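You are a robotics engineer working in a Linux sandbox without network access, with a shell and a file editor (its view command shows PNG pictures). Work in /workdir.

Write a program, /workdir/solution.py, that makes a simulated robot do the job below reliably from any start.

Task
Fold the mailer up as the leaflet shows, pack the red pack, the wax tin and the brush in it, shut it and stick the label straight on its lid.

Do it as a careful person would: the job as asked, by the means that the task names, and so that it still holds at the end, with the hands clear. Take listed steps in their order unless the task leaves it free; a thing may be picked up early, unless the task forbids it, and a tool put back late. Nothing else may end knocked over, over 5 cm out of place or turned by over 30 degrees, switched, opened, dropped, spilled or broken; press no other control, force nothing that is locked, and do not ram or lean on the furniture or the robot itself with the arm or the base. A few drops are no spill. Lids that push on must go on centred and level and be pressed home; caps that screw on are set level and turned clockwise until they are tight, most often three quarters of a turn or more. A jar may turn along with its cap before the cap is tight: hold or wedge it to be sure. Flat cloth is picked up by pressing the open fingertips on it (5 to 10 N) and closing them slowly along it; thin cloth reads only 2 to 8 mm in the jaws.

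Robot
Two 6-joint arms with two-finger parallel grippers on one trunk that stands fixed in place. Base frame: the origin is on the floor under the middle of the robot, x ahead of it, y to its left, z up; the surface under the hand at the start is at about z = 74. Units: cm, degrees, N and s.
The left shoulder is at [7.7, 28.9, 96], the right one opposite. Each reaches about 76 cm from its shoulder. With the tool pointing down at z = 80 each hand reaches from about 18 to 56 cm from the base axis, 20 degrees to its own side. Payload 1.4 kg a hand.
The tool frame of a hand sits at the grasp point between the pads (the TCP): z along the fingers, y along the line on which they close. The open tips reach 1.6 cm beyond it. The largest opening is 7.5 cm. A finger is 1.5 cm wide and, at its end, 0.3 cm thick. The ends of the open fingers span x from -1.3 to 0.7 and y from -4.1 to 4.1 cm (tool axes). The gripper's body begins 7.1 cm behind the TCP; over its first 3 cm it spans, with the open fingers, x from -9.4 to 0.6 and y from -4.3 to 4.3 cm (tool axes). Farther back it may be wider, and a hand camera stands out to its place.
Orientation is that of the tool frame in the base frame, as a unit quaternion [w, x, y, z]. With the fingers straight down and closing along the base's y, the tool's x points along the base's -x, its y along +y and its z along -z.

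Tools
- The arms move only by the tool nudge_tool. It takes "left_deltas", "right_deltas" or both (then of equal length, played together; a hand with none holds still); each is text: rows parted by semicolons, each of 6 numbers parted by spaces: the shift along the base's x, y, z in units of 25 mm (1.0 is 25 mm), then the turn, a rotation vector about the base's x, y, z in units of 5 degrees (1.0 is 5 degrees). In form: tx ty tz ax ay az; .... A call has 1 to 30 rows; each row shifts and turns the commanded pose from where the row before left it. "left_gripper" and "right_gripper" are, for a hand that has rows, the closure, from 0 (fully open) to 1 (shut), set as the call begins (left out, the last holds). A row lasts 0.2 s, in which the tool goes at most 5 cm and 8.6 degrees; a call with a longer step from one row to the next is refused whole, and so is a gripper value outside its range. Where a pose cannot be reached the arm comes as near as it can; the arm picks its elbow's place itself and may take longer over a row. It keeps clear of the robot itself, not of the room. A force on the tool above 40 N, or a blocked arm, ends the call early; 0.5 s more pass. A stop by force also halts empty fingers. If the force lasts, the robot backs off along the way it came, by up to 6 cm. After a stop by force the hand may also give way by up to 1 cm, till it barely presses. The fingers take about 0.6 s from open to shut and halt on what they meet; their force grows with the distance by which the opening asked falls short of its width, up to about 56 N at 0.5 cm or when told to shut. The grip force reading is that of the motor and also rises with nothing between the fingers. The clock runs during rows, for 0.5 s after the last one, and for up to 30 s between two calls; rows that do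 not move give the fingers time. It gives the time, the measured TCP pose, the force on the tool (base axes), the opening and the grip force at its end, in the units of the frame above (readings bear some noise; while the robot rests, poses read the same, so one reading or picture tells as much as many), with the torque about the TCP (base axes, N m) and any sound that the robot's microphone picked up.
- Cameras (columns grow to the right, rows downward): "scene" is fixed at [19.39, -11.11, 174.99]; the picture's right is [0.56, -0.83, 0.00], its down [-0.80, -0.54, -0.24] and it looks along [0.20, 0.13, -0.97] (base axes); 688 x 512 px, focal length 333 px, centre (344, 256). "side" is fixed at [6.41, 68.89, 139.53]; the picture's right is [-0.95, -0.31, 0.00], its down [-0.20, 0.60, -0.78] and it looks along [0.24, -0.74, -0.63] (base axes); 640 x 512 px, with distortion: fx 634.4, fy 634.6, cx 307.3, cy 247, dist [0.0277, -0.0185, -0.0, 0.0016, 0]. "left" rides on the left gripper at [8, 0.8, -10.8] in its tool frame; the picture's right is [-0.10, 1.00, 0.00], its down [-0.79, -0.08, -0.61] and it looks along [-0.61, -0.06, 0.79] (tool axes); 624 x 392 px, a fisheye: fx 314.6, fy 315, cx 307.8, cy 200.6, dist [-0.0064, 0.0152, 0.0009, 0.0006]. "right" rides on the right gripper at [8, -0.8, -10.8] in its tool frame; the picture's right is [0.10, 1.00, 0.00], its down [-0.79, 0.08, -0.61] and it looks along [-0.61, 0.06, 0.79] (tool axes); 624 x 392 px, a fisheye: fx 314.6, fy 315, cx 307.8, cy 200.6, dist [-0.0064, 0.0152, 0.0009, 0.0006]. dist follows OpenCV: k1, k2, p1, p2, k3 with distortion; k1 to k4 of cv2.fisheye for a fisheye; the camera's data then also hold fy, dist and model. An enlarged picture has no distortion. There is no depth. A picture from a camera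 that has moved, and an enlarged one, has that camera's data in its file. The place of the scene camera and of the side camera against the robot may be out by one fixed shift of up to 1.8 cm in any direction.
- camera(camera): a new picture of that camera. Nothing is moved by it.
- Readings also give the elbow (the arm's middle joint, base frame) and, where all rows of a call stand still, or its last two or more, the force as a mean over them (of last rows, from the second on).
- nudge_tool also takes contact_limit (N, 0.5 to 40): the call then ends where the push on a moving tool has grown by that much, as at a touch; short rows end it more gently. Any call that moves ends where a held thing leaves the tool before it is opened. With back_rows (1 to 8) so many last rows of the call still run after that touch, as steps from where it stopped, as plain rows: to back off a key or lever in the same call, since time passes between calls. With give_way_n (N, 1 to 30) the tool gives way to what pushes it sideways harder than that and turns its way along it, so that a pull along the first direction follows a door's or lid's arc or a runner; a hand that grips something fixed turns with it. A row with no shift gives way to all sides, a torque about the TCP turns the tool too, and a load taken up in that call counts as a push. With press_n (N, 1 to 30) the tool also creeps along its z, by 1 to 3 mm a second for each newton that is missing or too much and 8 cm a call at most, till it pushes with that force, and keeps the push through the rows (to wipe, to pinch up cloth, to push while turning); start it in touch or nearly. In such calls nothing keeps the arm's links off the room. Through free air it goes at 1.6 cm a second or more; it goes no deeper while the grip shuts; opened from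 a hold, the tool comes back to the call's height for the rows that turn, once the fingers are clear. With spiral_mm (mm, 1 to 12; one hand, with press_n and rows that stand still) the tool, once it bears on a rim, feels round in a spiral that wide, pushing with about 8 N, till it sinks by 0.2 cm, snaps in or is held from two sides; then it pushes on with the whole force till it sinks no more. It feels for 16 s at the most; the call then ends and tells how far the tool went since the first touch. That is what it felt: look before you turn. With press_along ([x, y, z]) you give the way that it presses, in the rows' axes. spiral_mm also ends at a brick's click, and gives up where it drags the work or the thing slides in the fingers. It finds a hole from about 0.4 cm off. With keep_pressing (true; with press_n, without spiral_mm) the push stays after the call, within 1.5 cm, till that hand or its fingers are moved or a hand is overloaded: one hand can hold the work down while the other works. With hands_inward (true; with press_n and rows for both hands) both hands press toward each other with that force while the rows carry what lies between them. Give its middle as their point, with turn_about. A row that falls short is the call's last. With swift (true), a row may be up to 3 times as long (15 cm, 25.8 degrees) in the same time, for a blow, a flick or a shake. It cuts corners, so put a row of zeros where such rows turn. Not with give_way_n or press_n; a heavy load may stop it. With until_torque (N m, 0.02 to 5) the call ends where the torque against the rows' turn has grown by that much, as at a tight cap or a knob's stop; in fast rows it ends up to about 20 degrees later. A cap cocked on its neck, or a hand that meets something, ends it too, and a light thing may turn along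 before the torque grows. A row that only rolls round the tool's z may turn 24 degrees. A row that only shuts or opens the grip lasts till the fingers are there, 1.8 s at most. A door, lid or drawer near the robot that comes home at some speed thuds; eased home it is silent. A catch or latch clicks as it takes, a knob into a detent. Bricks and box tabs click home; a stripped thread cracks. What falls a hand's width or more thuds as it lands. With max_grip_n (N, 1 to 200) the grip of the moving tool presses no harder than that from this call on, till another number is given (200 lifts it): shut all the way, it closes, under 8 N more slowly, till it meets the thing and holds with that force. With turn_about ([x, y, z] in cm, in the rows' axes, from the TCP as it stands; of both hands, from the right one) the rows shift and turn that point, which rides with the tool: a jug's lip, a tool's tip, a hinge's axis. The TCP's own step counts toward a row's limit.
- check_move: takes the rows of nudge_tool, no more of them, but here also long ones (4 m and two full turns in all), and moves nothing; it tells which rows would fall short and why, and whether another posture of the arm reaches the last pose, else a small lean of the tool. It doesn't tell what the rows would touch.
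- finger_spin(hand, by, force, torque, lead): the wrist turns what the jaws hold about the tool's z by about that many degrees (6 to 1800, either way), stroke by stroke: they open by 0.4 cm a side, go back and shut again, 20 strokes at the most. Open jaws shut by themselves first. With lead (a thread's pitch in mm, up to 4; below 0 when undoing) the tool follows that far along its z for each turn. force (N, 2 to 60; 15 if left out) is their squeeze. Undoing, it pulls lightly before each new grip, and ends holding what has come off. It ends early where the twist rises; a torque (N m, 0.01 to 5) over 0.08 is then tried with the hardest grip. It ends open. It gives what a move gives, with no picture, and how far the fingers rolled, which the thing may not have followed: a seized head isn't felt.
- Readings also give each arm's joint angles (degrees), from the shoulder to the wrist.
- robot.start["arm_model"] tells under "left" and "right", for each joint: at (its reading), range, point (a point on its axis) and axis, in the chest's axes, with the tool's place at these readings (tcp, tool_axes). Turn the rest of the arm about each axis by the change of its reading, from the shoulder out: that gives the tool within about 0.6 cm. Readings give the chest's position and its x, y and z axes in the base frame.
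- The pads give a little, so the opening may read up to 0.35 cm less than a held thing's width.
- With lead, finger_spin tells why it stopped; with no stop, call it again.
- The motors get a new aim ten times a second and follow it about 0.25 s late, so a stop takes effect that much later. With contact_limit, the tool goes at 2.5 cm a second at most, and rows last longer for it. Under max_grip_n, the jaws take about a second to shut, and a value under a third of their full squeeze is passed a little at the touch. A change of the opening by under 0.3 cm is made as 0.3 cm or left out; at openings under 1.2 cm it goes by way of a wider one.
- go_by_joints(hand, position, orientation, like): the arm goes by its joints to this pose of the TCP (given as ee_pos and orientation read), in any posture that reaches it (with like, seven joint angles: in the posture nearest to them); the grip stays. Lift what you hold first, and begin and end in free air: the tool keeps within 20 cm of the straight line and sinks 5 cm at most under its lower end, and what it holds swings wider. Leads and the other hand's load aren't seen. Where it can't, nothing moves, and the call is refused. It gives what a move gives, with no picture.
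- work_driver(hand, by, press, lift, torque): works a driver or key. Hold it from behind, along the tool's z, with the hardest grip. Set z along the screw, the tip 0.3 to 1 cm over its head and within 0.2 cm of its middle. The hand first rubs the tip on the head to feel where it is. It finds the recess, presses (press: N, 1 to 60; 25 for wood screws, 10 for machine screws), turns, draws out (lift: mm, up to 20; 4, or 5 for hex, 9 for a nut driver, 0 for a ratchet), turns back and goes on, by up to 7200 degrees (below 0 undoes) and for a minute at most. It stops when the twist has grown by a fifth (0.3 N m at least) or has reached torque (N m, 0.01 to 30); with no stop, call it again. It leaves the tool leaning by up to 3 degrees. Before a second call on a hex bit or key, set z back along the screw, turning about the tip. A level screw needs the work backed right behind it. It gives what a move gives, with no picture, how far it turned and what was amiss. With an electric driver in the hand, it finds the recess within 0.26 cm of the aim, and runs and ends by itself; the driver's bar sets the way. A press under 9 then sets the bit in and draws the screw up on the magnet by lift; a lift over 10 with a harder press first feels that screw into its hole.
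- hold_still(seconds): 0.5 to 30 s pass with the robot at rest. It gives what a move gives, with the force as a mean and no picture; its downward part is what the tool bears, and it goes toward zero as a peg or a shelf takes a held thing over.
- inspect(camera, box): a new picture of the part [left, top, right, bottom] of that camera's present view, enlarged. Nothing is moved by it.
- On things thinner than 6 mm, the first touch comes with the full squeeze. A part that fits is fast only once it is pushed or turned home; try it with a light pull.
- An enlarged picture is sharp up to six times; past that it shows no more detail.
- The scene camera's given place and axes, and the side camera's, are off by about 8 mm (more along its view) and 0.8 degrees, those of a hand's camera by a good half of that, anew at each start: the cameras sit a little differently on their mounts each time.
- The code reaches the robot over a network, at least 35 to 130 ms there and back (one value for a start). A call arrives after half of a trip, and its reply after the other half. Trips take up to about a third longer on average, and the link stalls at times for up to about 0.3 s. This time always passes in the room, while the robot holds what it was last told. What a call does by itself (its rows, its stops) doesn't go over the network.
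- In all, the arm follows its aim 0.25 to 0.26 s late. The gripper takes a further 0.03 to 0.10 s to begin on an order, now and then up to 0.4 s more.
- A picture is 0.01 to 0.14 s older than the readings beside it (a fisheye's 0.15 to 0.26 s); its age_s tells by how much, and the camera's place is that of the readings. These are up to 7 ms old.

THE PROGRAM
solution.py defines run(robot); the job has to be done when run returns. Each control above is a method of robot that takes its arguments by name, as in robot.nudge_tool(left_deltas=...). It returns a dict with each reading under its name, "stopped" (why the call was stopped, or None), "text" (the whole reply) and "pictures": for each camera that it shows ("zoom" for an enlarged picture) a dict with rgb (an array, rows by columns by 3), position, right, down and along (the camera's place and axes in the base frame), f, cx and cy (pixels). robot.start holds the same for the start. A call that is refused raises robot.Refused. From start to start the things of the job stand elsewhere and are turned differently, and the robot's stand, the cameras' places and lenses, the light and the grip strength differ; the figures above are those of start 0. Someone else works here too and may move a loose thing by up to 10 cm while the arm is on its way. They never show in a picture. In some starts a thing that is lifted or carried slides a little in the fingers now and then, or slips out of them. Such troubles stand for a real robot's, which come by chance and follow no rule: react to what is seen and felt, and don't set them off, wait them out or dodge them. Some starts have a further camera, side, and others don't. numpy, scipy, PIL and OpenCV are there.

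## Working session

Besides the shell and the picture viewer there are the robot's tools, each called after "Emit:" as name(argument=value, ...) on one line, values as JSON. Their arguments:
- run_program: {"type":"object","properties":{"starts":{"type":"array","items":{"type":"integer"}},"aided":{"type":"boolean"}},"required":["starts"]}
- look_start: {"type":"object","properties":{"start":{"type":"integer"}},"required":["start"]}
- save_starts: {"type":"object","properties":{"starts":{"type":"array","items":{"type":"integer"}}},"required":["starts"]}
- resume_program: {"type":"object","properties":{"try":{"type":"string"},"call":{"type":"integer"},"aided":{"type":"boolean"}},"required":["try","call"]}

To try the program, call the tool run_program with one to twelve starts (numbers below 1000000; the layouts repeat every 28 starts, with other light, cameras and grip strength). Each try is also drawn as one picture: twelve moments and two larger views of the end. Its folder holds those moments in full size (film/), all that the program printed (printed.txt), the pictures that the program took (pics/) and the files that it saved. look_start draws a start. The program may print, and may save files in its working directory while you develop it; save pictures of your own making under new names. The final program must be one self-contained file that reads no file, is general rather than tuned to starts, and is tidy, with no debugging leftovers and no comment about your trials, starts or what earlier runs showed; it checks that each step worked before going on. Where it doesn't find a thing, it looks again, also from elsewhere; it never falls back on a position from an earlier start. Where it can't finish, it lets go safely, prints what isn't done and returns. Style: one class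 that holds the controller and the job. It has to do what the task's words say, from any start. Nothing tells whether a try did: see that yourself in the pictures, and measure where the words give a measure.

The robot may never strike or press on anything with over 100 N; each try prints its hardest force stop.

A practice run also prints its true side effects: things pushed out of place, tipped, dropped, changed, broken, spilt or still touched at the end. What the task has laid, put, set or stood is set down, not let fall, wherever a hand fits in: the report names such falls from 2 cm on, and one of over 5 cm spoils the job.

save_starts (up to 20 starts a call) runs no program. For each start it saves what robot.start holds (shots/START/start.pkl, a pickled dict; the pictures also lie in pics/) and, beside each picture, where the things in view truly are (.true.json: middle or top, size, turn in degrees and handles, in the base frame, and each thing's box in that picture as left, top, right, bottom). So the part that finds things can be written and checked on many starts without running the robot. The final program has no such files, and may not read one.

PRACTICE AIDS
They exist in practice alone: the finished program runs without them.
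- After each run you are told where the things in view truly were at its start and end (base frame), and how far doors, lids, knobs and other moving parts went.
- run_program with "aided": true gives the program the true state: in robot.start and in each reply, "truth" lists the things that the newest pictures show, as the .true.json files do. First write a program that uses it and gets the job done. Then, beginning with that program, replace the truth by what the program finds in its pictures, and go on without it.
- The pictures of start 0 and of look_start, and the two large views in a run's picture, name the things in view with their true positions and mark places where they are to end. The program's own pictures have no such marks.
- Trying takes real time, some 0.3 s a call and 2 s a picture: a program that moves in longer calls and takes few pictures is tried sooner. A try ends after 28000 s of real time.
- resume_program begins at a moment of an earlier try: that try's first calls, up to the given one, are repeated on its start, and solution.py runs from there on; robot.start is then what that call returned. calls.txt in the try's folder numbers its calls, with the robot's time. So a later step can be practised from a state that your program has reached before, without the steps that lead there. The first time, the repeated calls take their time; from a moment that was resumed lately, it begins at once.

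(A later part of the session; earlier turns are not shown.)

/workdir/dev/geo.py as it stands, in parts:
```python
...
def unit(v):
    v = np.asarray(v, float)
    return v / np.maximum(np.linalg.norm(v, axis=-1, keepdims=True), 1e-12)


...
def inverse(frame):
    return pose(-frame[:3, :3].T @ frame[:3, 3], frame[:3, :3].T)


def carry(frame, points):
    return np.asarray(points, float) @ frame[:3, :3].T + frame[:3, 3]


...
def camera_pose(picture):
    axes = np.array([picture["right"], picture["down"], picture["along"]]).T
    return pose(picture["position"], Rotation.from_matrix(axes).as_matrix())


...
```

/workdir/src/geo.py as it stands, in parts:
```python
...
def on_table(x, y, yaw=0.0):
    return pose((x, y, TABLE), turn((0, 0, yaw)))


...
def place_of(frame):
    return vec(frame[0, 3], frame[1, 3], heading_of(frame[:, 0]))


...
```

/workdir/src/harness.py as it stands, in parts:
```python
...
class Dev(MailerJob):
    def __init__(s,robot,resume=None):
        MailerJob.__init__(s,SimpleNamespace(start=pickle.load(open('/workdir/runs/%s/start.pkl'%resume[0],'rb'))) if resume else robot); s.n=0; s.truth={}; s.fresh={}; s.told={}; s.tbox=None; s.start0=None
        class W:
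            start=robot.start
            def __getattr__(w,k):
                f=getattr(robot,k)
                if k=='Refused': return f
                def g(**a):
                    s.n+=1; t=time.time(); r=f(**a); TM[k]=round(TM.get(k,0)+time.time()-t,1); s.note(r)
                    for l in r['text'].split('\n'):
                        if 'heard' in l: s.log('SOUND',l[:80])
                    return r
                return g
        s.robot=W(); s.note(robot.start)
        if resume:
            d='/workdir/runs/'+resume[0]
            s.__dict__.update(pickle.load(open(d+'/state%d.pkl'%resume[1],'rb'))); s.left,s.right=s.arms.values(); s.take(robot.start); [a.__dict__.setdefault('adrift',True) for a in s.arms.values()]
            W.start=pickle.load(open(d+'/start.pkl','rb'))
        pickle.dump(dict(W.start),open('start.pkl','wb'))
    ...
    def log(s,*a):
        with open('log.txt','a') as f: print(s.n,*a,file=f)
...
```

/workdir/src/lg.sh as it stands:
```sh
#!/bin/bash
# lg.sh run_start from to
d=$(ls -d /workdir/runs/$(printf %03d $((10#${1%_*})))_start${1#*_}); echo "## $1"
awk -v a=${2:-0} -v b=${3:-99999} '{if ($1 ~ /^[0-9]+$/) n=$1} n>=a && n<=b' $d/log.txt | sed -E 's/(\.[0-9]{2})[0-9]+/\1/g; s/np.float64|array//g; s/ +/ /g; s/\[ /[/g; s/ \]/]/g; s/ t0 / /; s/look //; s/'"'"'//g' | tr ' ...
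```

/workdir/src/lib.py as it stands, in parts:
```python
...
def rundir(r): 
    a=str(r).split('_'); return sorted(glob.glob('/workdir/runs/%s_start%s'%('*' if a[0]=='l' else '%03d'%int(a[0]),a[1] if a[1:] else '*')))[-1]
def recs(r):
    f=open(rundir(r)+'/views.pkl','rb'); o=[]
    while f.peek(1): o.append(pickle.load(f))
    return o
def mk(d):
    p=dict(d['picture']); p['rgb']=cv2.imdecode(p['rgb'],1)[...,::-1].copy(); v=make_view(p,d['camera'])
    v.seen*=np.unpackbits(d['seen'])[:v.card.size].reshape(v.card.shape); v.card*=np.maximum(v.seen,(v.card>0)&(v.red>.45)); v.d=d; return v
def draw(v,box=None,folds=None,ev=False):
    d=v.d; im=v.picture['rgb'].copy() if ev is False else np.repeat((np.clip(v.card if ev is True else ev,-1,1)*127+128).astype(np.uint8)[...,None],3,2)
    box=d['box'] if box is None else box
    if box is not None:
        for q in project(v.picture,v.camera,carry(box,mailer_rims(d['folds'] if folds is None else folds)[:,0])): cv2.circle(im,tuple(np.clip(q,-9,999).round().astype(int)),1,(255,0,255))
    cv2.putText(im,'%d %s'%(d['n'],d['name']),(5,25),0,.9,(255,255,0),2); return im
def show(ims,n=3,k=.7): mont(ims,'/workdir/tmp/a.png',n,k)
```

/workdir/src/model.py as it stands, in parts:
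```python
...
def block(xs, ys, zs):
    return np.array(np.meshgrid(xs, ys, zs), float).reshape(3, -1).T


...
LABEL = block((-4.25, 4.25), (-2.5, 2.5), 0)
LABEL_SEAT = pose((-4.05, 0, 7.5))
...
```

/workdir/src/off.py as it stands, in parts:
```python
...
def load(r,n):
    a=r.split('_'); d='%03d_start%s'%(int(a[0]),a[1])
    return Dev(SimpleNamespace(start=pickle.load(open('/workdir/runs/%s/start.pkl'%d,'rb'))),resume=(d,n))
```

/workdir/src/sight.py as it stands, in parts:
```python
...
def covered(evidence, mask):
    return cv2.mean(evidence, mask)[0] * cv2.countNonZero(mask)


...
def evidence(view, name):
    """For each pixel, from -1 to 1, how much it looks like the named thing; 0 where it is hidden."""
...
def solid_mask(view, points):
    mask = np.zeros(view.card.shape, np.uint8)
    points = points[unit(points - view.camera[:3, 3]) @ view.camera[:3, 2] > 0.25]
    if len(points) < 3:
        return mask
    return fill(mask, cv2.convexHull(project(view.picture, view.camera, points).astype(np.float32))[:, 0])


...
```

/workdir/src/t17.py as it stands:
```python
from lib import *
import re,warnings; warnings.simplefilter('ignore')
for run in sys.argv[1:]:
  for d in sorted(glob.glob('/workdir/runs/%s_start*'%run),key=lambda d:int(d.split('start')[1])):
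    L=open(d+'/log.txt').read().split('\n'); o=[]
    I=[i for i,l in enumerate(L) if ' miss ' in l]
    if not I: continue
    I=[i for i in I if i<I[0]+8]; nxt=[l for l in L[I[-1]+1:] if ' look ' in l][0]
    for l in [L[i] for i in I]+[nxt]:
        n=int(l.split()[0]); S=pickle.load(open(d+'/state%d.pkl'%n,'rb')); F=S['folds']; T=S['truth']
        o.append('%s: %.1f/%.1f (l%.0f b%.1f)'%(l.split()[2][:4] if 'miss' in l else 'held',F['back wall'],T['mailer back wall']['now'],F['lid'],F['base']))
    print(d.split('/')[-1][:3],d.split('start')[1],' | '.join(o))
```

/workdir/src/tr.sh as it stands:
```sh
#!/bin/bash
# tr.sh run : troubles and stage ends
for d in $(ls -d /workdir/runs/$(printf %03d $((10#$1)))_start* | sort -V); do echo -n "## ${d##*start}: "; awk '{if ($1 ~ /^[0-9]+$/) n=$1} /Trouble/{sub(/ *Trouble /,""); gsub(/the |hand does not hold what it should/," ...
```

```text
truly, at the start (base frame, cm): mailer middle [31.2, 8.6, 74.1], turned -83.0 degrees; red pack middle [46.2, -12.9, 74.8], turned 59.0 degrees; mailer inside top [31.6, 8.6, 74.3], turned -83.0 degrees; wax tin middle [41.7, -23.3, 74.8], turned -41.0 degrees; brush middle [66.6, -11.0, 74.9], turned 88.0 degrees; label middle [38.3, 40.2, 81.5], turned -92.0 degrees; mailer left outer wall middle [29.6, 21.5, 74.1], turned to -0.0 degrees (shut 90.0, open 0.0); mailer left wall top middle [29.2, 24.9, 74.1], turned to 0.0 degrees (shut 90.0, open 0.0); mailer left front ear middle [21.1, 19.4, 74.1], turned to -0.0 degrees (shut 90.0, open 0.0); mailer left back ear middle [38.3, 21.5, 74.1], turned to 0.0 degrees (shut 90.0, open 0.0); mailer front wall middle [22.5, 7.5, 74.1], turned to -0.0 degrees (shut 90.0, open 0.0); mailer back wall middle [39.9, 9.6, 74.1], turned to -0.0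 degrees (shut 90.0, open 0.0); mailer left inner wall middle [28.7, 28.3, 74.1], turned to 0.0 degrees (shut 90.0, open 0.0); mailer left lid wing middle [47.2, 21.6, 74.1], turned to 0.0 degrees (shut 90.0, open 0.0); mailer lid middle [48.5, 10.7, 74.1], turned to -0.0 degrees (shut 90.0, open 0.0); mailer right outer wall middle [32.8, -4.3, 74.1], turned to -0.0 degrees (shut 90.0, open 0.0)
truly, at the end (base frame, cm): mailer middle [42.9, -7.3, 74.1], turned -116.0 degrees; red pack middle [44.9, -2.5, 75.1], turned 70.0 degrees; mailer inside top [43.3, -7.5, 74.3], turned -116.0 degrees; wax tin middle [43.3, -7.0, 75.1], turned -99.0 degrees; brush middle [40.7, -11.7, 75.2], turned 64.0 degrees; label middle [43.6, -7.5, 80.4], turned -114.0 degrees; label feeder middle [42.3, 40.0, 77.7], turned -92.0 degrees; mailer right wall top middle [38.7, -15.9, 80.4], turned to 90.8 degrees (shut 90.0, open 0.0); mailer right outer wall middle [38.6, -16.2, 77.3], turned to 89.6 degrees (shut 90.0, open 0.0); mailer right back ear middle [41.5, -17.2, 77.1], turned to 89.5 degrees (shut 90.0, open 0.0); mailer right inner wall middle [38.9, -15.5, 77.3], turned to 88.6 degrees (shut 90.0, open 0.0); mailer right front ear middle [35.9, -14.5, 77.2], turned to 89.5 degrees (shut 90.0, open 0.0); mailer right lid wing middle [39.4, -14.7, 78.0], turned to 103.1 degrees (shut 90.0, open 0.0); mailer lid middle [42.9, -7.3, 80.2], turned to 91.2 degrees (shut 90.0, open 0.0); mailer back wall middle [47.9, -9.8, 77.3], turned to 91.2 degrees (shut 90.0, open 0.0); mailer tuck flap middle [38.1, -4.9, 77.2], turned to 88.4 degrees (shut 90.0, open 0.0)
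truly, parts that move: mailer left outer wall turns from 90 (shut) to 0 (open) degrees: -0 at the start, -0 to 90.5 on the way, 89.6 at the end; mailer left wall top turns from 90 (shut) to 0 (open) degrees: 0 at the start, 0 to 99.2 on the way, 91.2 at the end; mailer left front ear turns from 90 (shut) to 0 (open) degrees: -0 at the start, -28.9 to 172 on the way, 89.5 at the end; mailer left back ear turns from 90 (shut) to 0 (open) degrees: 0 at the start, 0 to 168.9 on the way, 89.5 at the end; mailer front wall turns from 90 (shut) to 0 (open) degrees: -0 at the start, -0 to 148.9 on the way, 89.2 at the end; mailer back wall turns from 90 (shut) to 0 (open) degrees: -0 at the start, -0 to 91.2 on the way, 91.2 at the end; mailer left inner wall turns from 90 (shut) to 0 (open) degrees: 0 at the start, 0 to 99.6 on the way, 88.1 at the end; mailer left lid wing turns from 90 (shut) to 0 (open) degrees: 0 at the start, 0 to 172 on the way, 97.6 at the end
775 1612
{'nudge_tool': 1320.0, 'camera': 126.0, 'inspect': 24.5, 'go_by_joints': 42.8} 58

start 23: the program ran to its end; ended at 1904 s after 1157 calls; force stops 0; side effects: none; picture: runs/130_start23/film.png
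truly, at the start (base frame, cm): mailer middle [29.3, 5.1, 74.1], turned -56.0 degrees; red pack middle [31.7, -28.8, 74.8], turned -30.0 degrees; mailer inside top [29.7, 5.4, 74.3], turned -56.0 degrees; wax tin middle [52.6, -10.0, 74.8], turned 54.0 degrees; brush middle [52.7, -21.7, 74.9], turned 120.0 degrees; label middle [29.0, 35.7, 81.5], turned -79.0 degrees; mailer right front ear middle [29.0, -9.7, 74.1], turned to -0.0 degrees (shut 90.0, open 0.0); mailer right wall top middle [38.7, -8.5, 74.1], turned to 0.0 degrees (shut 90.0, open 0.0); mailer right outer wall middle [36.7, -5.6, 74.1], turned to -0.0 degrees (shut 90.0, open 0.0); mailer right inner wall middle [40.6, -11.3, 74.1], turned to 0.0 degrees (shut 90.0, open 0.0); mailer front wall middle [22.1, 0.2, 74.1], turned to 0.0 degrees (shut 90.0, open 0.0); mailer left back ear middle [29.7, 19.9, 74.1], turned to 0.0 degrees (shut 90.0, open 0.0); mailer back wall middle [36.6, 10.1, 74.1], turned to -0.0 degrees (shut 90.0, open 0.0); mailer right back ear middle [43.3, 0.1, 74.1], turned to 0.0 degrees (shut 90.0, open 0.0); mailer left outer wall middle [22.0, 15.8, 74.1], turned to -0.0 degrees (shut 90.0, open 0.0); mailer left wall top middle [20.0, 18.7, 74.1], turned to 0.0 degrees (shut 90.0, open 0.0)
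truly, at the end (base frame, cm): mailer middle [42.8, -6.4, 74.1], turned -91.0 degrees; red pack middle [42.9, -1.1, 75.1], turned -90.0 degrees; mailer inside top [43.2, -6.4, 74.3], turned -91.0 degrees; wax tin middle [42.7, -6.0, 75.1], turned 38.0 degrees; brush middle [42.8, -11.3, 75.2], turned 88.0 degrees; label middle [42.7, -7.1, 80.4], turned -91.0 degrees; label feeder middle [33.0, 36.5, 77.7], turned -79.0 degrees; mailer right wall top middle [42.7, -16.0, 80.5], turned to 84.7 degrees (shut 90.0, open 0.0); mailer right front ear middle [39.5, -15.9, 77.2], turned to 89.5 degrees (shut 90.0, open 0.0); mailer right outer wall middle [42.7, -16.3, 77.3], turned to 89.6 degrees (shut 90.0, open 0.0); mailer right inner wall middle [42.7, -15.6, 77.4], turned to 94.6 degrees (shut 90.0, open 0.0); mailer right lid wing middle [42.8, -14.6, 78.0], turned to 103.2 degrees (shut 90.0, open 0.0); mailer right back ear middle [45.8, -16.0, 77.1], turned to 89.5 degrees (shut 90.0, open 0.0); mailer lid middle [42.9, -6.4, 80.2], turned to 91.3 degrees (shut 90.0, open 0.0); mailer front wall middle [37.1, -6.3, 77.3], turned to 89.3 degrees (shut 90.0, open 0.0); mailer tuck flap middle [37.4, -6.4, 77.2], turned to 88.3 degrees (shut 90.0, open 0.0)
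truly, parts that move: mailer right front ear turns from 90 (shut) to 0 (open) degrees: -0 at the start, -41.9 to 172 on the way, 89.5 at the end; mailer right wall top turns from 90 (shut) to 0 (open) degrees: 0 at the start, 0 to 99.4 on the way, 84.7 at the end; mailer right outer wall turns from 90 (shut) to 0 (open) degrees: -0 at the start, -0.1 to 90.5 on the way, 89.6 at the end; mailer right inner wall turns from 90 (shut) to 0 (open) degrees: 0 at the start, 0 to 97.1 on the way, 94.6 at the end; mailer front wall turns from 90 (shut) to 0 (open) degrees: 0 at the start, 0 to 150.4 on the way, 89.3 at the end; mailer left back ear turns from 90 (shut) to 0 (open) degrees: 0 at the start, 0 to 168.2 on the way, 89.5 at the end; mailer back wall turns from 90 (shut) to 0 (open) degrees: -0 at the start, -0.1 to 91.8 on the way, 91.1 at the end; mailer right back ear turns from 90 (shut) to 0 (open) degrees: 0 at the start, 0 to 170 on the way, 89.5 at the end
1157 2077
{'nudge_tool': 1718.8, 'camera': 153.9, 'inspect': 32.8, 'go_by_joints': 51.5} 83

start 24: the program ran to its end; ended at 1319 s after 803 calls; force stops 0; side effects: none; picture: runs/130_start24/film.png
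truly, at the start (base frame, cm): mailer middle [29.9, 1.1, 74.1], turned -86.0 degrees; red pack middle [40.4, -26.3, 74.8], turned 82.0 degrees; mailer inside top [30.3, 1.1, 74.3], turned -86.0 degrees; wax tin middle [48.4, -21.0, 74.8], turned -97.0 degrees; brush middle [62.2, -14.6, 74.9], turned 41.0 degrees; label middle [48.5, 38.0, 81.5], turned -58.0 degrees; mailer right inner wall middle [31.3, -18.8, 74.1], turned to 0.0 degrees (shut 90.0, open 0.0); mailer right wall top middle [31.1, -15.4, 74.1], turned to 0.0 degrees (shut 90.0, open 0.0); mailer right outer wall middle [30.8, -11.9, 74.1], turned to -0.0 degrees (shut 90.0, open 0.0); mailer right front ear middle [22.1, -11.5, 74.1], turned to -0.0 degrees (shut 90.0, open 0.0); mailer left outer wall middle [29.0, 14.0, 74.1], turned to -0.0 degrees (shut 90.0, open 0.0); mailer left front ear middle [20.5, 12.4, 74.1], turned to -0.0 degrees (shut 90.0, open 0.0); mailer right back ear middle [39.4, -10.3, 74.1], turned to 0.0 degrees (shut 90.0, open 0.0); mailer front wall middle [21.2, 0.5, 74.1], turned to -0.0 degrees (shut 90.0, open 0.0); mailer left wall top middle [28.8, 17.5, 74.1], turned to 0.0 degrees (shut 90.0, open 0.0); mailer left inner wall middle [28.5, 20.9, 74.1], turned to 0.0 degrees (shut 90.0, open 0.0)
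truly, at the end (base frame, cm): mailer middle [42.1, -6.2, 74.1], turned -88.0 degrees; red pack middle [41.8, -0.8, 75.1], turned 91.0 degrees; mailer inside top [42.5, -6.2, 74.3], turned -88.0 degrees; wax tin middle [42.0, -5.6, 75.1], turned -92.0 degrees; brush middle [42.3, -11.0, 75.2], turned 90.0 degrees; label middle [42.5, -5.9, 80.4], turned -86.0 degrees; label feeder middle [51.9, 40.2, 77.7], turned -58.0 degrees; mailer right wall top middle [42.6, -15.7, 80.5], turned to 81.8 degrees (shut 90.0, open 0.0); mailer right front ear middle [39.4, -15.8, 77.2], turned to 89.5 degrees (shut 90.0, open 0.0); mailer right outer wall middle [42.6, -16.0, 77.3], turned to 89.6 degrees (shut 90.0, open 0.0); mailer right inner wall middle [42.5, -15.3, 77.4], turned to 97.5 degrees (shut 90.0, open 0.0); mailer right lid wing middle [42.6, -14.4, 78.0], turned to 103.2 degrees (shut 90.0, open 0.0); mailer right back ear middle [45.6, -15.6, 77.1], turned to 89.5 degrees (shut 90.0, open 0.0); mailer lid middle [42.2, -6.2, 80.2], turned to 91.2 degrees (shut 90.0, open 0.0); mailer front wall middle [36.5, -6.5, 77.3], turned to 89.2 degrees (shut 90.0, open 0.0); mailer tuck flap middle [36.8, -6.4, 77.2], turned to 88.4 degrees (shut 90.0, open 0.0)
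truly, parts that move: mailer right inner wall turns from 90 (shut) to 0 (open) degrees: 0 at the start, 0 to 100.2 on the way, 97.5 at the end; mailer right wall top turns from 90 (shut) to 0 (open) degrees: 0 at the start, 0 to 99.3 on the way, 81.8 at the end; mailer right outer wall turns from 90 (shut) to 0 (open) degrees: -0 at the start, -0 to 90.5 on the way, 89.6 at the end; mailer right front ear turns from 90 (shut) to 0 (open) degrees: -0 at the start, -26.4 to 172 on the way, 89.5 at the end; mailer left outer wall turns from 90 (shut) to 0 (open) degrees: -0 at the start, -0 to 90.5 on the way, 89.6 at the end; mailer left front ear turns from 90 (shut) to 0 (open) degrees: -0 at the start, -26.4 to 172 on the way, 89.5 at the end; mailer right back ear turns from 90 (shut) to 0 (open) degrees: 0 at the start, 0 to 170.1 on the way, 89.5 at the end; mailer front wall turns from 90 (shut) to 0 (open) degrees: -0 at the start, -0 to 146 on the way, 89.2 at the end
803 1572
{'nudge_tool': 1294.4, 'camera': 121.6, 'inspect': 25.1, 'go_by_joints': 48.3, 'tr': 1} 60

start 25: the program ran to its end; ended at 1666 s after 1004 calls; force stops 0; side effects: none; picture: runs/130_start25/film.png
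truly, at the start (base frame, cm): mailer middle [27.3, 3.5, 74.1], turned -103.0 degrees; red pack middle [27.8, -27.4, 74.8], turned 45.0 degrees; mailer inside top [27.6, 3.4, 74.3], turned -103.0 degrees; wax tin middle [50.4, -20.5, 74.8], turned 153.0 degrees; brush middle [34.1, -39.7, 74.9], turned -15.0 degrees; label middle [40.8, 32.8, 81.5], turned -113.0 degrees; mailer back wall middle [35.8, 1.5, 74.1], turned to -0.0 degrees (shut 90.0, open 0.0); mailer left back ear middle [38.4, 13.2, 74.1], turned to 0.0 degrees (shut 90.0, open 0.0); mailer left outer wall middle [30.2, 16.2, 74.1], turned to -0.0 degrees (shut 90.0, open 0.0); mailer right inner wall middle [22.7, -15.9, 74.1], turned to 0.0 degrees (shut 90.0, open 0.0); mailer left wall top middle [31.0, 19.6, 74.1], turned to 0.0 degrees (shut 90.0, open 0.0); mailer right back ear middle [33.0, -10.2, 74.1], turned to 0.0 degrees (shut 90.0, open 0.0); mailer right wall top middle [23.5, -12.6, 74.1], turned to 0.0 degrees (shut 90.0, open 0.0); mailer front wall middle [18.7, 5.5, 74.1], turned to 0.0 degrees (shut 90.0, open 0.0); mailer lid middle [44.2, -0.5, 74.1], turned to -0.0 degrees (shut 90.0, open 0.0); mailer left lid wing middle [46.8, 10.3, 74.1], turned to 0.0 degrees (shut 90.0, open 0.0)
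truly, at the end (base frame, cm): mailer middle [43.0, -6.6, 74.1], turned -103.0 degrees; red pack middle [44.2, -1.4, 75.1], turned 78.0 degrees; mailer inside top [43.4, -6.7, 74.3], turned -103.0 degrees; wax tin middle [43.3, -6.1, 75.1], turned 123.0 degrees; brush middle [43.3, -11.6, 75.2], turned -103.0 degrees; label middle [43.1, -6.8, 80.4], turned -102.0 degrees; label feeder middle [44.5, 31.3, 77.7], turned -113.0 degrees; mailer right wall top middle [40.9, -15.9, 80.5], turned to 87.2 degrees (shut 90.0, open 0.0); mailer right outer wall middle [40.8, -16.2, 77.3], turned to 89.6 degrees (shut 90.0, open 0.0); mailer right front ear middle [37.8, -15.2, 77.2], turned to 89.8 degrees (shut 90.0, open 0.0); mailer right inner wall middle [41.0, -15.5, 77.4], turned to 92.1 degrees (shut 90.0, open 0.0); mailer right back ear middle [43.9, -16.5, 77.1], turned to 89.5 degrees (shut 90.0, open 0.0); mailer right lid wing middle [41.3, -14.6, 78.0], turned to 103.2 degrees (shut 90.0, open 0.0); mailer lid middle [43.0, -6.6, 80.2], turned to 91.2 degrees (shut 90.0, open 0.0); mailer front wall middle [37.4, -5.3, 77.3], turned to 89.2 degrees (shut 90.0, open 0.0); mailer tuck flap middle [37.7, -5.4, 77.2], turned to 88.4 degrees (shut 90.0, open 0.0)
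truly, parts that move: mailer back wall turns from 90 (shut) to 0 (open) degrees: -0 at the start, -0 to 92.4 on the way, 91.2 at the end; mailer left back ear turns from 90 (shut) to 0 (open) degrees: 0 at the start, 0 to 168.7 on the way, 89.5 at the end; mailer left outer wall turns from 90 (shut) to 0 (open) degrees: -0 at the start, -0.8 to 90.4 on the way, 89.6 at the end; mailer right inner wall turns from 90 (shut) to 0 (open) degrees: 0 at the start, -0.1 to 109.3 on the way, 92.1 at the end; mailer left wall top turns from 90 (shut) to 0 (open) degrees: 0 at the start, 0 to 99.5 on the way, 86.6 at the end; mailer right back ear turns from 90 (shut) to 0 (open) degrees: 0 at the start, -0.1 to 170.9 on the way, 89.5 at the end; mailer right wall top turns from 90 (shut) to 0 (open) degrees: 0 at the start, 0 to 99.4 on the way, 87.2 at the end; mailer front wall turns from 90 (shut) to 0 (open) degrees: 0 at the start, 0 to 148.3 on the way, 89.2 at the end
1004 1943
{'nudge_tool': 1590.5, 'camera': 142.7, 'inspect': 30.9, 'go_by_joints': 58.1, 'tr': 1} 85

start 26: the program ran to its end; ended at 1407 s after 852 calls; force stops 0; side effects: none; picture: runs/130_start26/film.png
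truly, at the start (base frame, cm): mailer middle [32.8, -0.8, 74.1], turned -68.0 degrees; red pack middle [28.3, -28.5, 74.8], turned 61.0 degrees; mailer inside top [33.1, -0.7, 74.3], turned -68.0 degrees; wax tin middle [61.6, -11.3, 74.8], turned -90.0 degrees; brush middle [53.3, -14.6, 74.9], turned -59.0 degrees; label middle [53.6, 35.7, 81.5], turned -109.0 degrees; mailer left outer wall middle [27.8, 11.2, 74.1], turned to -0.0 degrees (shut 90.0, open 0.0); mailer right inner wall middle [40.3, -19.2, 74.1], turned to 0.0 degrees (shut 90.0, open 0.0); mailer left back ear middle [36.2, 13.6, 74.1], turned to 0.0 degrees (shut 90.0, open 0.0); mailer right wall top middle [39.0, -16.1, 74.1], turned to 0.0 degrees (shut 90.0, open 0.0); mailer left wall top middle [26.5, 14.4, 74.1], turned to 0.0 degrees (shut 90.0, open 0.0); mailer back wall middle [40.9, 2.5, 74.1], turned to -0.0 degrees (shut 90.0, open 0.0); mailer right outer wall middle [37.7, -12.9, 74.1], turned to -0.0 degrees (shut 90.0, open 0.0); mailer right front ear middle [29.3, -15.2, 74.1], turned to -0.0 degrees (shut 90.0, open 0.0); mailer left front ear middle [20.2, 7.0, 74.1], turned to -0.0 degrees (shut 90.0, open 0.0); mailer left inner wall middle [25.2, 17.6, 74.1], turned to 0.0 degrees (shut 90.0, open 0.0)
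truly, at the end (base frame, cm): mailer middle [40.5, -6.6, 74.1], turned -87.0 degrees; red pack middle [40.1, -1.3, 75.1], turned 97.0 degrees; mailer inside top [40.9, -6.6, 74.3], turned -87.0 degrees; wax tin middle [40.9, -6.2, 75.1], turned -92.0 degrees; brush middle [40.2, -11.5, 75.2], turned -86.0 degrees; label middle [40.8, -6.4, 80.4], turned -87.0 degrees; mailer right wall top middle [40.9, -16.1, 80.5], turned to 81.9 degrees (shut 90.0, open 0.0); mailer right front ear middle [37.8, -16.2, 77.2], turned to 89.5 degrees (shut 90.0, open 0.0); mailer right outer wall middle [41.0, -16.4, 77.3], turned to 89.6 degrees (shut 90.0, open 0.0); mailer right inner wall middle [40.9, -15.7, 77.4], turned to 97.4 degrees (shut 90.0, open 0.0); label feeder middle [57.4, 34.4, 77.7], turned -109.0 degrees; mailer right lid wing middle [41.0, -14.7, 78.0], turned to 103.2 degrees (shut 90.0, open 0.0); mailer right back ear middle [44.0, -15.9, 77.1], turned to 89.5 degrees (shut 90.0, open 0.0); mailer lid middle [40.5, -6.6, 80.2], turned to 91.3 degrees (shut 90.0, open 0.0); mailer front wall middle [34.8, -6.9, 77.3], turned to 89.2 degrees (shut 90.0, open 0.0); mailer tuck flap middle [35.1, -6.8, 77.2], turned to 88.3 degrees (shut 90.0, open 0.0)
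truly, parts that move: mailer left outer wall turns from 90 (shut) to 0 (open) degrees: -0 at the start, -0 to 90.5 on the way, 89.6 at the end; mailer right inner wall turns from 90 (shut) to 0 (open) degrees: 0 at the start, 0 to 99.2 on the way, 97.4 at the end; mailer left back ear turns from 90 (shut) to 0 (open) degrees: 0 at the start, -0.1 to 170.3 on the way, 89.5 at the end; mailer right wall top turns from 90 (shut) to 0 (open) degrees: 0 at the start, 0 to 99.5 on the way, 81.9 at the end; mailer left wall top turns from 90 (shut) to 0 (open) degrees: 0 at the start, 0 to 99.5 on the way, 81.9 at the end; mailer back wall turns from 90 (shut) to 0 (open) degrees: -0 at the start, -0 to 91.2 on the way, 91.1 at the end; mailer right outer wall turns from 90 (shut) to 0 (open) degrees: -0 at the start, -0 to 90.5 on the way, 89.6 at the end; mailer right front ear turns from 90 (shut) to 0 (open) degrees: -0 at the start, -42 to 172 on the way, 89.5 at the end
852 1643
{'nudge_tool': 1364.9, 'camera': 120.4, 'inspect': 24.0, 'go_by_joints': 39.3} 63

start 27: the program ran to its end; ended at 1755 s after 1045 calls; force stops 0; side effects: none; picture: runs/130_start27/film.png
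truly, at the start (base frame, cm): mailer middle [22.6, -0.6, 74.1], turned -102.0 degrees; red pack middle [35.1, -27.8, 74.8], turned -4.0 degrees; mailer inside top [23.0, -0.7, 74.3], turned -102.0 degrees; wax tin middle [53.1, -28.6, 74.8], turned 108.0 degrees; brush middle [49.2, -19.1, 74.9], turned 30.0 degrees; label middle [40.6, 26.7, 81.5], turned -72.0 degrees; mailer left outer wall middle [25.2, 12.2, 74.1], turned to -0.0 degrees (shut 90.0, open 0.0); mailer left back ear middle [33.5, 9.4, 74.1], turned to 0.0 degrees (shut 90.0, open 0.0); mailer left wall top middle [25.9, 15.6, 74.1], turned to 0.0 degrees (shut 90.0, open 0.0); mailer back wall middle [31.2, -2.3, 74.1], turned to -0.0 degrees (shut 90.0, open 0.0); mailer left front ear middle [16.5, 12.9, 74.1], turned to -0.0 degrees (shut 90.0, open 0.0); mailer left inner wall middle [26.6, 18.9, 74.1], turned to 0.0 degrees (shut 90.0, open 0.0); mailer front wall middle [14.0, 1.2, 74.1], turned to 0.0 degrees (shut 90.0, open 0.0); mailer left lid wing middle [41.9, 6.7, 74.1], turned to 0.0 degrees (shut 90.0, open 0.0); mailer right lid wing middle [37.5, -14.9, 74.1], turned to 0.0 degrees (shut 90.0, open 0.0); mailer lid middle [39.7, -4.1, 74.1], turned to -0.0 degrees (shut 90.0, open 0.0)
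truly, at the end (base frame, cm): mailer middle [42.5, -6.2, 74.1], turned -91.0 degrees; mailer inside top [42.9, -6.2, 74.3], turned -91.0 degrees; wax tin middle [42.8, -5.7, 75.1], turned 114.0 degrees; brush middle [42.5, -11.0, 75.2], turned 88.0 degrees; label middle [43.0, -6.0, 80.5], turned -92.0 degrees; label feeder middle [44.4, 28.0, 77.7], turned -72.0 degrees; mailer right wall top middle [42.4, -15.7, 80.5], turned to 81.5 degrees (shut 90.0, open 0.0); mailer right outer wall middle [42.3, -16.1, 77.3], turned to 89.6 degrees (shut 90.0, open 0.0); mailer right inner wall middle [42.4, -15.4, 77.5], turned to 97.7 degrees (shut 90.0, open 0.0); mailer right back ear middle [45.4, -15.8, 77.1], turned to 89.5 degrees (shut 90.0, open 0.0); mailer lid middle [42.6, -6.2, 80.2], turned to 91.2 degrees (shut 90.0, open 0.0); mailer front wall middle [36.8, -6.1, 77.3], turned to 89.2 degrees (shut 90.0, open 0.0); mailer tuck flap middle [37.1, -6.1, 77.2], turned to 88.4 degrees (shut 90.0, open 0.0); mailer back wall middle [48.1, -6.3, 77.3], turned to 91.2 degrees (shut 90.0, open 0.0); mailer left wall top middle [42.7, 3.3, 80.5], turned to 80.6 degrees (shut 90.0, open 0.0); mailer left front ear middle [39.5, 3.4, 77.2], turned to 89.5 degrees (shut 90.0, open 0.0)
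truly, parts that move: mailer left outer wall turns from 90 (shut) to 0 (open) degrees: -0 at the start, -0.1 to 90.4 on the way, 89.6 at the end; mailer left back ear turns from 90 (shut) to 0 (open) degrees: 0 at the start, 0 to 170.9 on the way, 89.5 at the end; mailer left wall top turns from 90 (shut) to 0 (open) degrees: 0 at the start, 0 to 99.6 on the way, 80.6 at the end; mailer back wall turns from 90 (shut) to 0 (open) degrees: -0 at the start, -0 to 91.2 on the way, 91.2 at the end; mailer left front ear turns from 90 (shut) to 0 (open) degrees: -0 at the start, -26.4 to 172 on the way, 89.5 at the end; mailer left inner wall turns from 90 (shut) to 0 (open) degrees: 0 at the start, 0 to 110.4 on the way, 98.6 at the end; mailer front wall turns from 90 (shut) to 0 (open) degrees: 0 at the start, 0 to 146 on the way, 89.2 at the end; mailer left lid wing turns from 90 (shut) to 0 (open) degrees: 0 at the start, 0 to 172 on the way, 98.4 at the end
1045 2021
{'nudge_tool': 1673.9, 'camera': 148.0, 'inspect': 30.7, 'go_by_joints': 58.4, 'tr': 1} 73
```

```bash
cd /workdir/src; ./tr.sh 130 | sed -E 's/[0-9]+ (MEASURING|FINDING)\|//g'; for n in 0 1 8 13 21 22 23 24 25 26 27; do echo -n "$n: "; grep -E " air | label | gap | redo " ../runs/130_start$n/log.txt | sed -E 's/^[0-9]+ //; s/(\.[0-9])[0-9]+/\1/g; s/ +/ /g' | tr '\n' '|'; echo; done; ./lg.sh 130_18 815; python3 t17.py 130 | cut -c5-
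```

```text
## 0: 640 FOLDING|744 PACKING|865 SHUTTING|939 LABELLING|
## 1: 756 FOLDING|822 PACKING|941 SHUTTING|1016 label does not lie straight on lid run|
## 8: 532 front wall did not give way step|820 FOLDING|905 PACKING|1029 SHUTTING|1101 LABELLING|
## 13: 489 FOLDING|554 PACKING|673 SHUTTING|740 LABELLING|
## 18: 568 no clear way for left arm to [32. -1. 80.] travel|800 FOLDING|854 mailer cannot be made out look|
## 21:  right arm cannot reach [45. 5. 87.] travel|475 FOLDING|554 PACKING|675 SHUTTING|752 LABELLING|
## 22: 498 FOLDING|568 PACKING|687 SHUTTING|773 LABELLING|
## 23: 656 FOLDING|720 PACKING|840 SHUTTING|1154 LABELLING|
## 24: 319 no clear way for left arm to [31. 17. 85.] travel|545 FOLDING|611 PACKING|730 SHUTTING|800 LABELLING|
## 25: 384 no clear way for left arm to [45. 8. 77.] travel|711 FOLDING|794 PACKING|915 SHUTTING|1002 LABELLING|
## 26: 572 FOLDING|655 PACKING|777 SHUTTING|849 LABELLING|
## 27: 517 front wall did not give way step|762 FOLDING|849 PACKING|968 SHUTTING|1043 LABELLING|
0: gap -0.3|label plan left 1 -15 75 40 [41.3 -6.4 -1.3]|air -7.7e-17 [ 4.6 -0.1 7.7]|label [ 0.2 0. -0. ] 1.0|
1: gap -0.3|label plan left 1 -15 50 40 [40.5 -3.8 3.2]|air 16.5 [6.0 2.4 7.8]|air -3.0 [5.1 0.0 8.6]|label [-0.2 -0.6 -9. ] -9.0| Trouble the label does not lie straight on the lid run|
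8: gap -0.4|label plan right -1 30 50 54 [41.1 -6.2 -1.1]|air -1.5 [ 4.6 -0.4 8.8]|label [-0.3 0.2 -1.5 ] -1.0|
13: gap -0.2|label plan left 1 -15 40 40 [40.8 -6.3 5.2]|air 6.3e-16 [4.6 0.1 8.3]|label [-0.1 -0.3 1.5 ] 1.0|
21: gap -0.2|label plan left 1 0 50 40 [41.5 -5.1 0.0]|air 2.2 [3.9 0.1 9.4]|label [0.6 0. 1.5 ] 1.0|
22: gap -0.3|label plan left -1 -15 40 40 [ 42. -5. -24.]|label plan left -1 -15 40 40 [ 43.0 -6.7 -25.7]|air 0.3 [ 4.2 -0.2 9.3]|label [0.5 0.1 1.5 ] 2.0|
23: gap -0.4|label plan right -1 45 68 68 [41.7 -6.3 -0.7]|label None 12.0|label plan right -1 45 68 68 [41.7 -6.3 -0.7]|label None 12.0|label plan right -1 45 68 68 [41.6 -6.3 -0.7]|label None 10.0|label plan right -1 45 60 68 [41.7 -6.3 -0.7]|label [-0.1 -0.4 0.3] 0.0|
24: redo 5.8|gap -0.3|label plan left 1 -15 50 40 [40.8 -6.1 0.8]|air 0.7 [ 4.6 -0.0 7.7]|label [1.7 0.4 1.5 ] 2.0|
25: gap -0.3|label plan left -1 -15 40 40 [ 42. -5. -14.]|label plan left -1 -15 40 40 [ 43.5 -6.7 -12.9]|air 6.9e-16 [4.6 0. 7.7]|label [ 0.1 -0.0 0.3] 1.0|
26: gap -0.2|label plan left 1 0 40 40 [41.2 -6.6 2.7]|air -2.2 [ 4.6 -0.0 9.0]|label [0.2 0. 0. ] 0.0|
27: gap -0.3|label plan right -1 15 40 40 [41.4 -6.4 -0.6]|air -1.5 [ 4.3 -0.1 8.9]|label [ 0.4 0.0 -1.5 ] -1.0|
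## 130_18
816 [38.3 -4.2 -1.1] |820 [38.3 -4.2 -1.1] L?5/-1|825 there red pack 0.92 [0.1 0.]|827 table [0.1 -0. -0.4]|830 held right 4.45|837 held right 4.45|843 there red pack 0.91 [0. 0.]|845 table [-0.3 0. -0.2]|848 held right 4.43|854 held right 4.43| Trouble the mailer cannot be made out look|
0 88: 85.7/89.4 (l-0 b0.0) | held: 87.3/89.6 (l-1 b-0.2)
1 88: 82.1/88.3 (l-0 b-0.3) | held: 86.4/88.5 (l-1 b-0.6)
8 88: 84.5/88.1 (l0 b1.0) | held: 86.3/88.6 (l0 b-0.1)
13 88: 85.4/86.8 (l-0 b-0.2) | held: 85.5/87.2 (l-0 b-0.3)
18 88: 86.7/87.4 (l-1 b-0.1) | held: 86.6/87.6 (l-1 b-0.3)
21 88: 88.7/88.0 (l0 b2.9) | held: 86.4/88.3 (l-1 b-0.2)
22 88: 87.0/86.5 (l-0 b1.9) | held: 84.9/86.7 (l0 b-0.2)
23 88: 85.3/87.8 (l-0 b-1.0) | held: 85.8/88.0 (l0 b-0.6)
24 88: 83.2/83.3 (l-1 b-1.4) | held: 80.1/81.8 (l-1 b-0.4)
25 88: 88.4/90.0 (l1 b1.7) | held: 87.9/90.3 (l0 b-0.2)
26 88: 86.6/87.9 (l0 b-0.0) | held: 86.8/88.1 (l-0 b-0.2)
27 88: 87.1/88.5 (l-0 b0.2) | held: 87.4/88.8 (l-1 b0.0)
```

```bash
cd /workdir/src && cat v2.py; grep -E " air | under | pinched | peeled " ../runs/130_start1/log.txt ../runs/130_start23/log.txt -h | cut -c1-40 | tr '\n' '|'; cat > t22.py <<'E'
from lib import *
ims=[]
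R=recs('130_1'); N=[int(l.split()[0]) for l in open(rundir('130_1')+'/log.txt') if ' air ' in l]
ims+=[cv2.resize(mk(d).picture['rgb'],(624,392)) for d in R if d['n'] in N]
ims.append(cv2.resize(pickle.load(open(rundir('130_1')+'/start.pkl','rb'))['pictures']['scene']['rgb'],(624,392)))
R=recs('130_18'); ims+=[cv2.resize(draw(mk(d)),(624,392)) for d in R if 855<=d['n']<=861][:3]
show(ims,3,.8)
E
python3 t22.py
```

```text
# v2.py run cols scale n n n ...
from lib import *
a=sys.argv[1:]; ims=[]
for d in recs(a[0]):
    if str(d['n']) in a[3:]:
        im=mk(d).picture['rgb'].copy(); im=(255*(im/255.)**.7).astype(np.uint8); cv2.putText(im,'%d %s'%(d['n'],d['name']),(5,25),0,.9,(255,255,0),2); ims.append(im)
show(ims,int(a[1]),float(a[2]))
948 under 4.0 7.5 [40.5 -3.8  3. ] t0 |952 pinched 0.04 7.5 [40.5 -3.8  3. ] t0|957 peeled 0.04 7.5 [40.5 -3.8  3. ] t0 |966 air 16.500000000000004 [6.09 2.41 7.|969 air -3.0000641390028098 [5.17 0.08 8|855 under 7.45 3.96 [41.9 -6.2 -0.1] t0 |859 pinched 7.45 0.0 [41.9 -6.2 -0.1] t0|864 peeled 7.45 0.0 [41.9 -6.2 -0.1] t0 |929 under 7.49 3.96 [41.9 -6.2 -0.1] t0 |933 pinched 7.49 0.0 [41.9 -6.2 -0.1] t0|938 peeled 7.49 0.0 [41.9 -6.2 -0.1] t0 |1007 under 7.49 4.0 [41.9 -6.2 -0.1] t0 |1011 pinched 7.49 0.0 [41.9 -6.2 -0.1] t|1016 peeled 7.49 0.0 [41.9 -6.2 -0.1] t0|1087 under 7.49 3.96 [41.9 -6.2 -0.1] t0|1091 pinched 7.49 0.04 [41.9 -6.2 -0.1] |1096 peeled 7.49 0.04 [41.9 -6.2 -0.1] t|
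```

View /workdir/tmp/a.png

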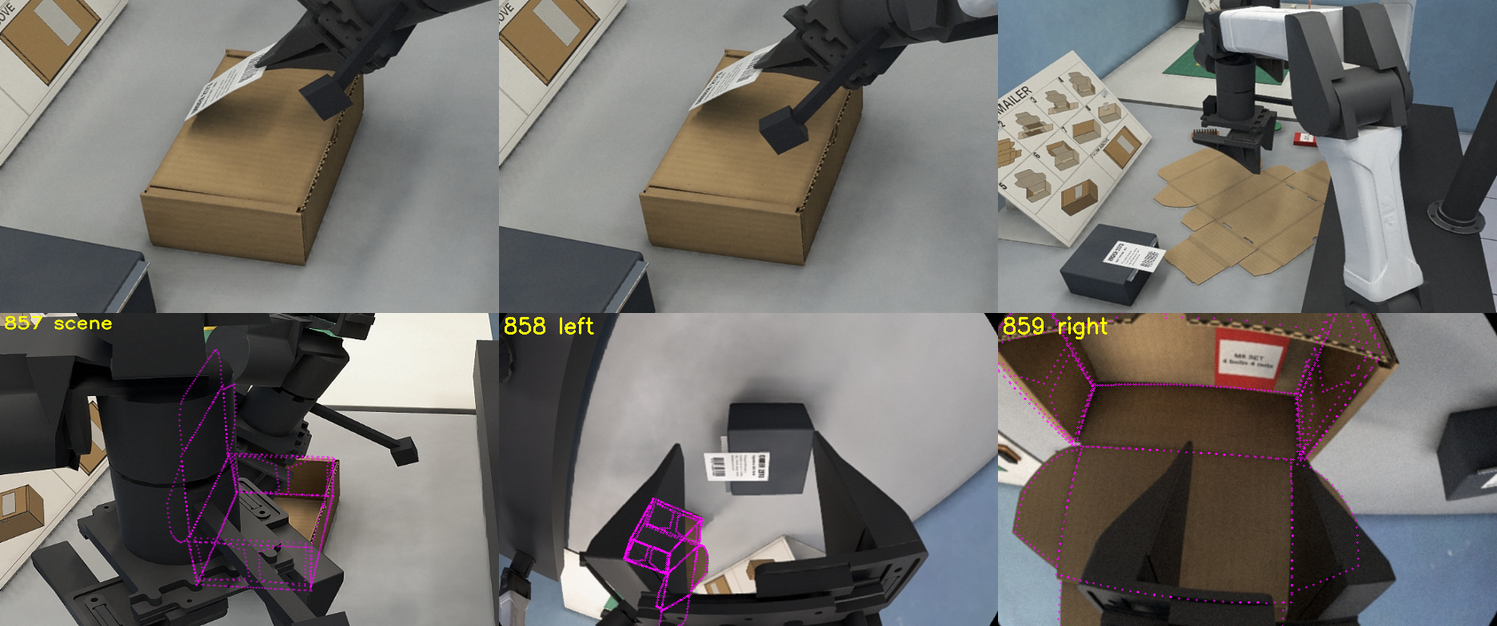

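```bash
cd /workdir/src && cat > t22.py <<'E'
from lib import *
R=recs('130_23'); ims=[]
for d in R:
    if d['n'] in (855,859,864,1087,1091,1096):
        v=mk(d); im=(255*(v.picture['rgb']/255.)**.7).astype(np.uint8)
        cv2.drawContours(im,cv2.findContours(solid_mask(v,carry(d['things']['label feeder']@LABEL_SEAT,LABEL)),0,1)[0],-1,(255,0,255),1); ims.append(im)
show(ims,3,.8)
for r in [x.split('/')[-1].replace('start','') for x in sorted(glob.glob('/workdir/runs/1[23]?_start*')) if os.path.exists(x+'/log.txt')]:
    N=[int(l.split()[0]) for l in open(rundir(r)+'/log.txt') if ' peeled ' in l]
    if not N: continue
    R=recs(r); o=[]
    for n in N:
        V=[mk(d) for d in R if d['n'] in (n,n-1)]; d=V[0].d
        P=carry(d['things']['label feeder']@LABEL_SEAT,block((-1,4),(-2.5,2.5),0))
        o.append('%d/%d'%(sum(covered(evidence(v,'label'),solid_mask(v,P)) for v in V),sum(covered(v.seen,solid_mask(v,P)) for v in V)))
    S=pickle.load(open(rundir(r)+'/state%d.pkl'%[int(l.split()[0]) for l in open(rundir(r)+'/log.txt') if ' under ' in l][0],'rb')); t=S['truth']['label']
    e=place_of(inverse(S['G']@on_table(*t['centre'][:2],t['yaw']+90))@S['things']['label feeder']@LABEL_SEAT)
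    c=camera_pose(pickle.load(open(rundir(r)+'/start.pkl','rb'))['pictures']['scene'])
    print(r,*o,'seat err',e.round(1),'ray',unit(c[:3,3]-(41,-5,82)),[round(float(l.split()[2]),1) for l in open(rundir(r)+'/log.txt') if ' air ' in l])
E
python3 t22.py 2>&1 | grep -v Warn
```

```text
Traceback (most recent call last):
  File "/workdir/src/t22.py", line 8, in <module>
    for r in [x.split('/')[-1].replace('start','') for x in sorted(glob.glob('/workdir/runs/1[23]?_start*')) if os.path.exists(x+'/log.txt')]:
                                                                                                                ^^
NameError: name 'os' is not defined. Did you forget to import 'os'?
```

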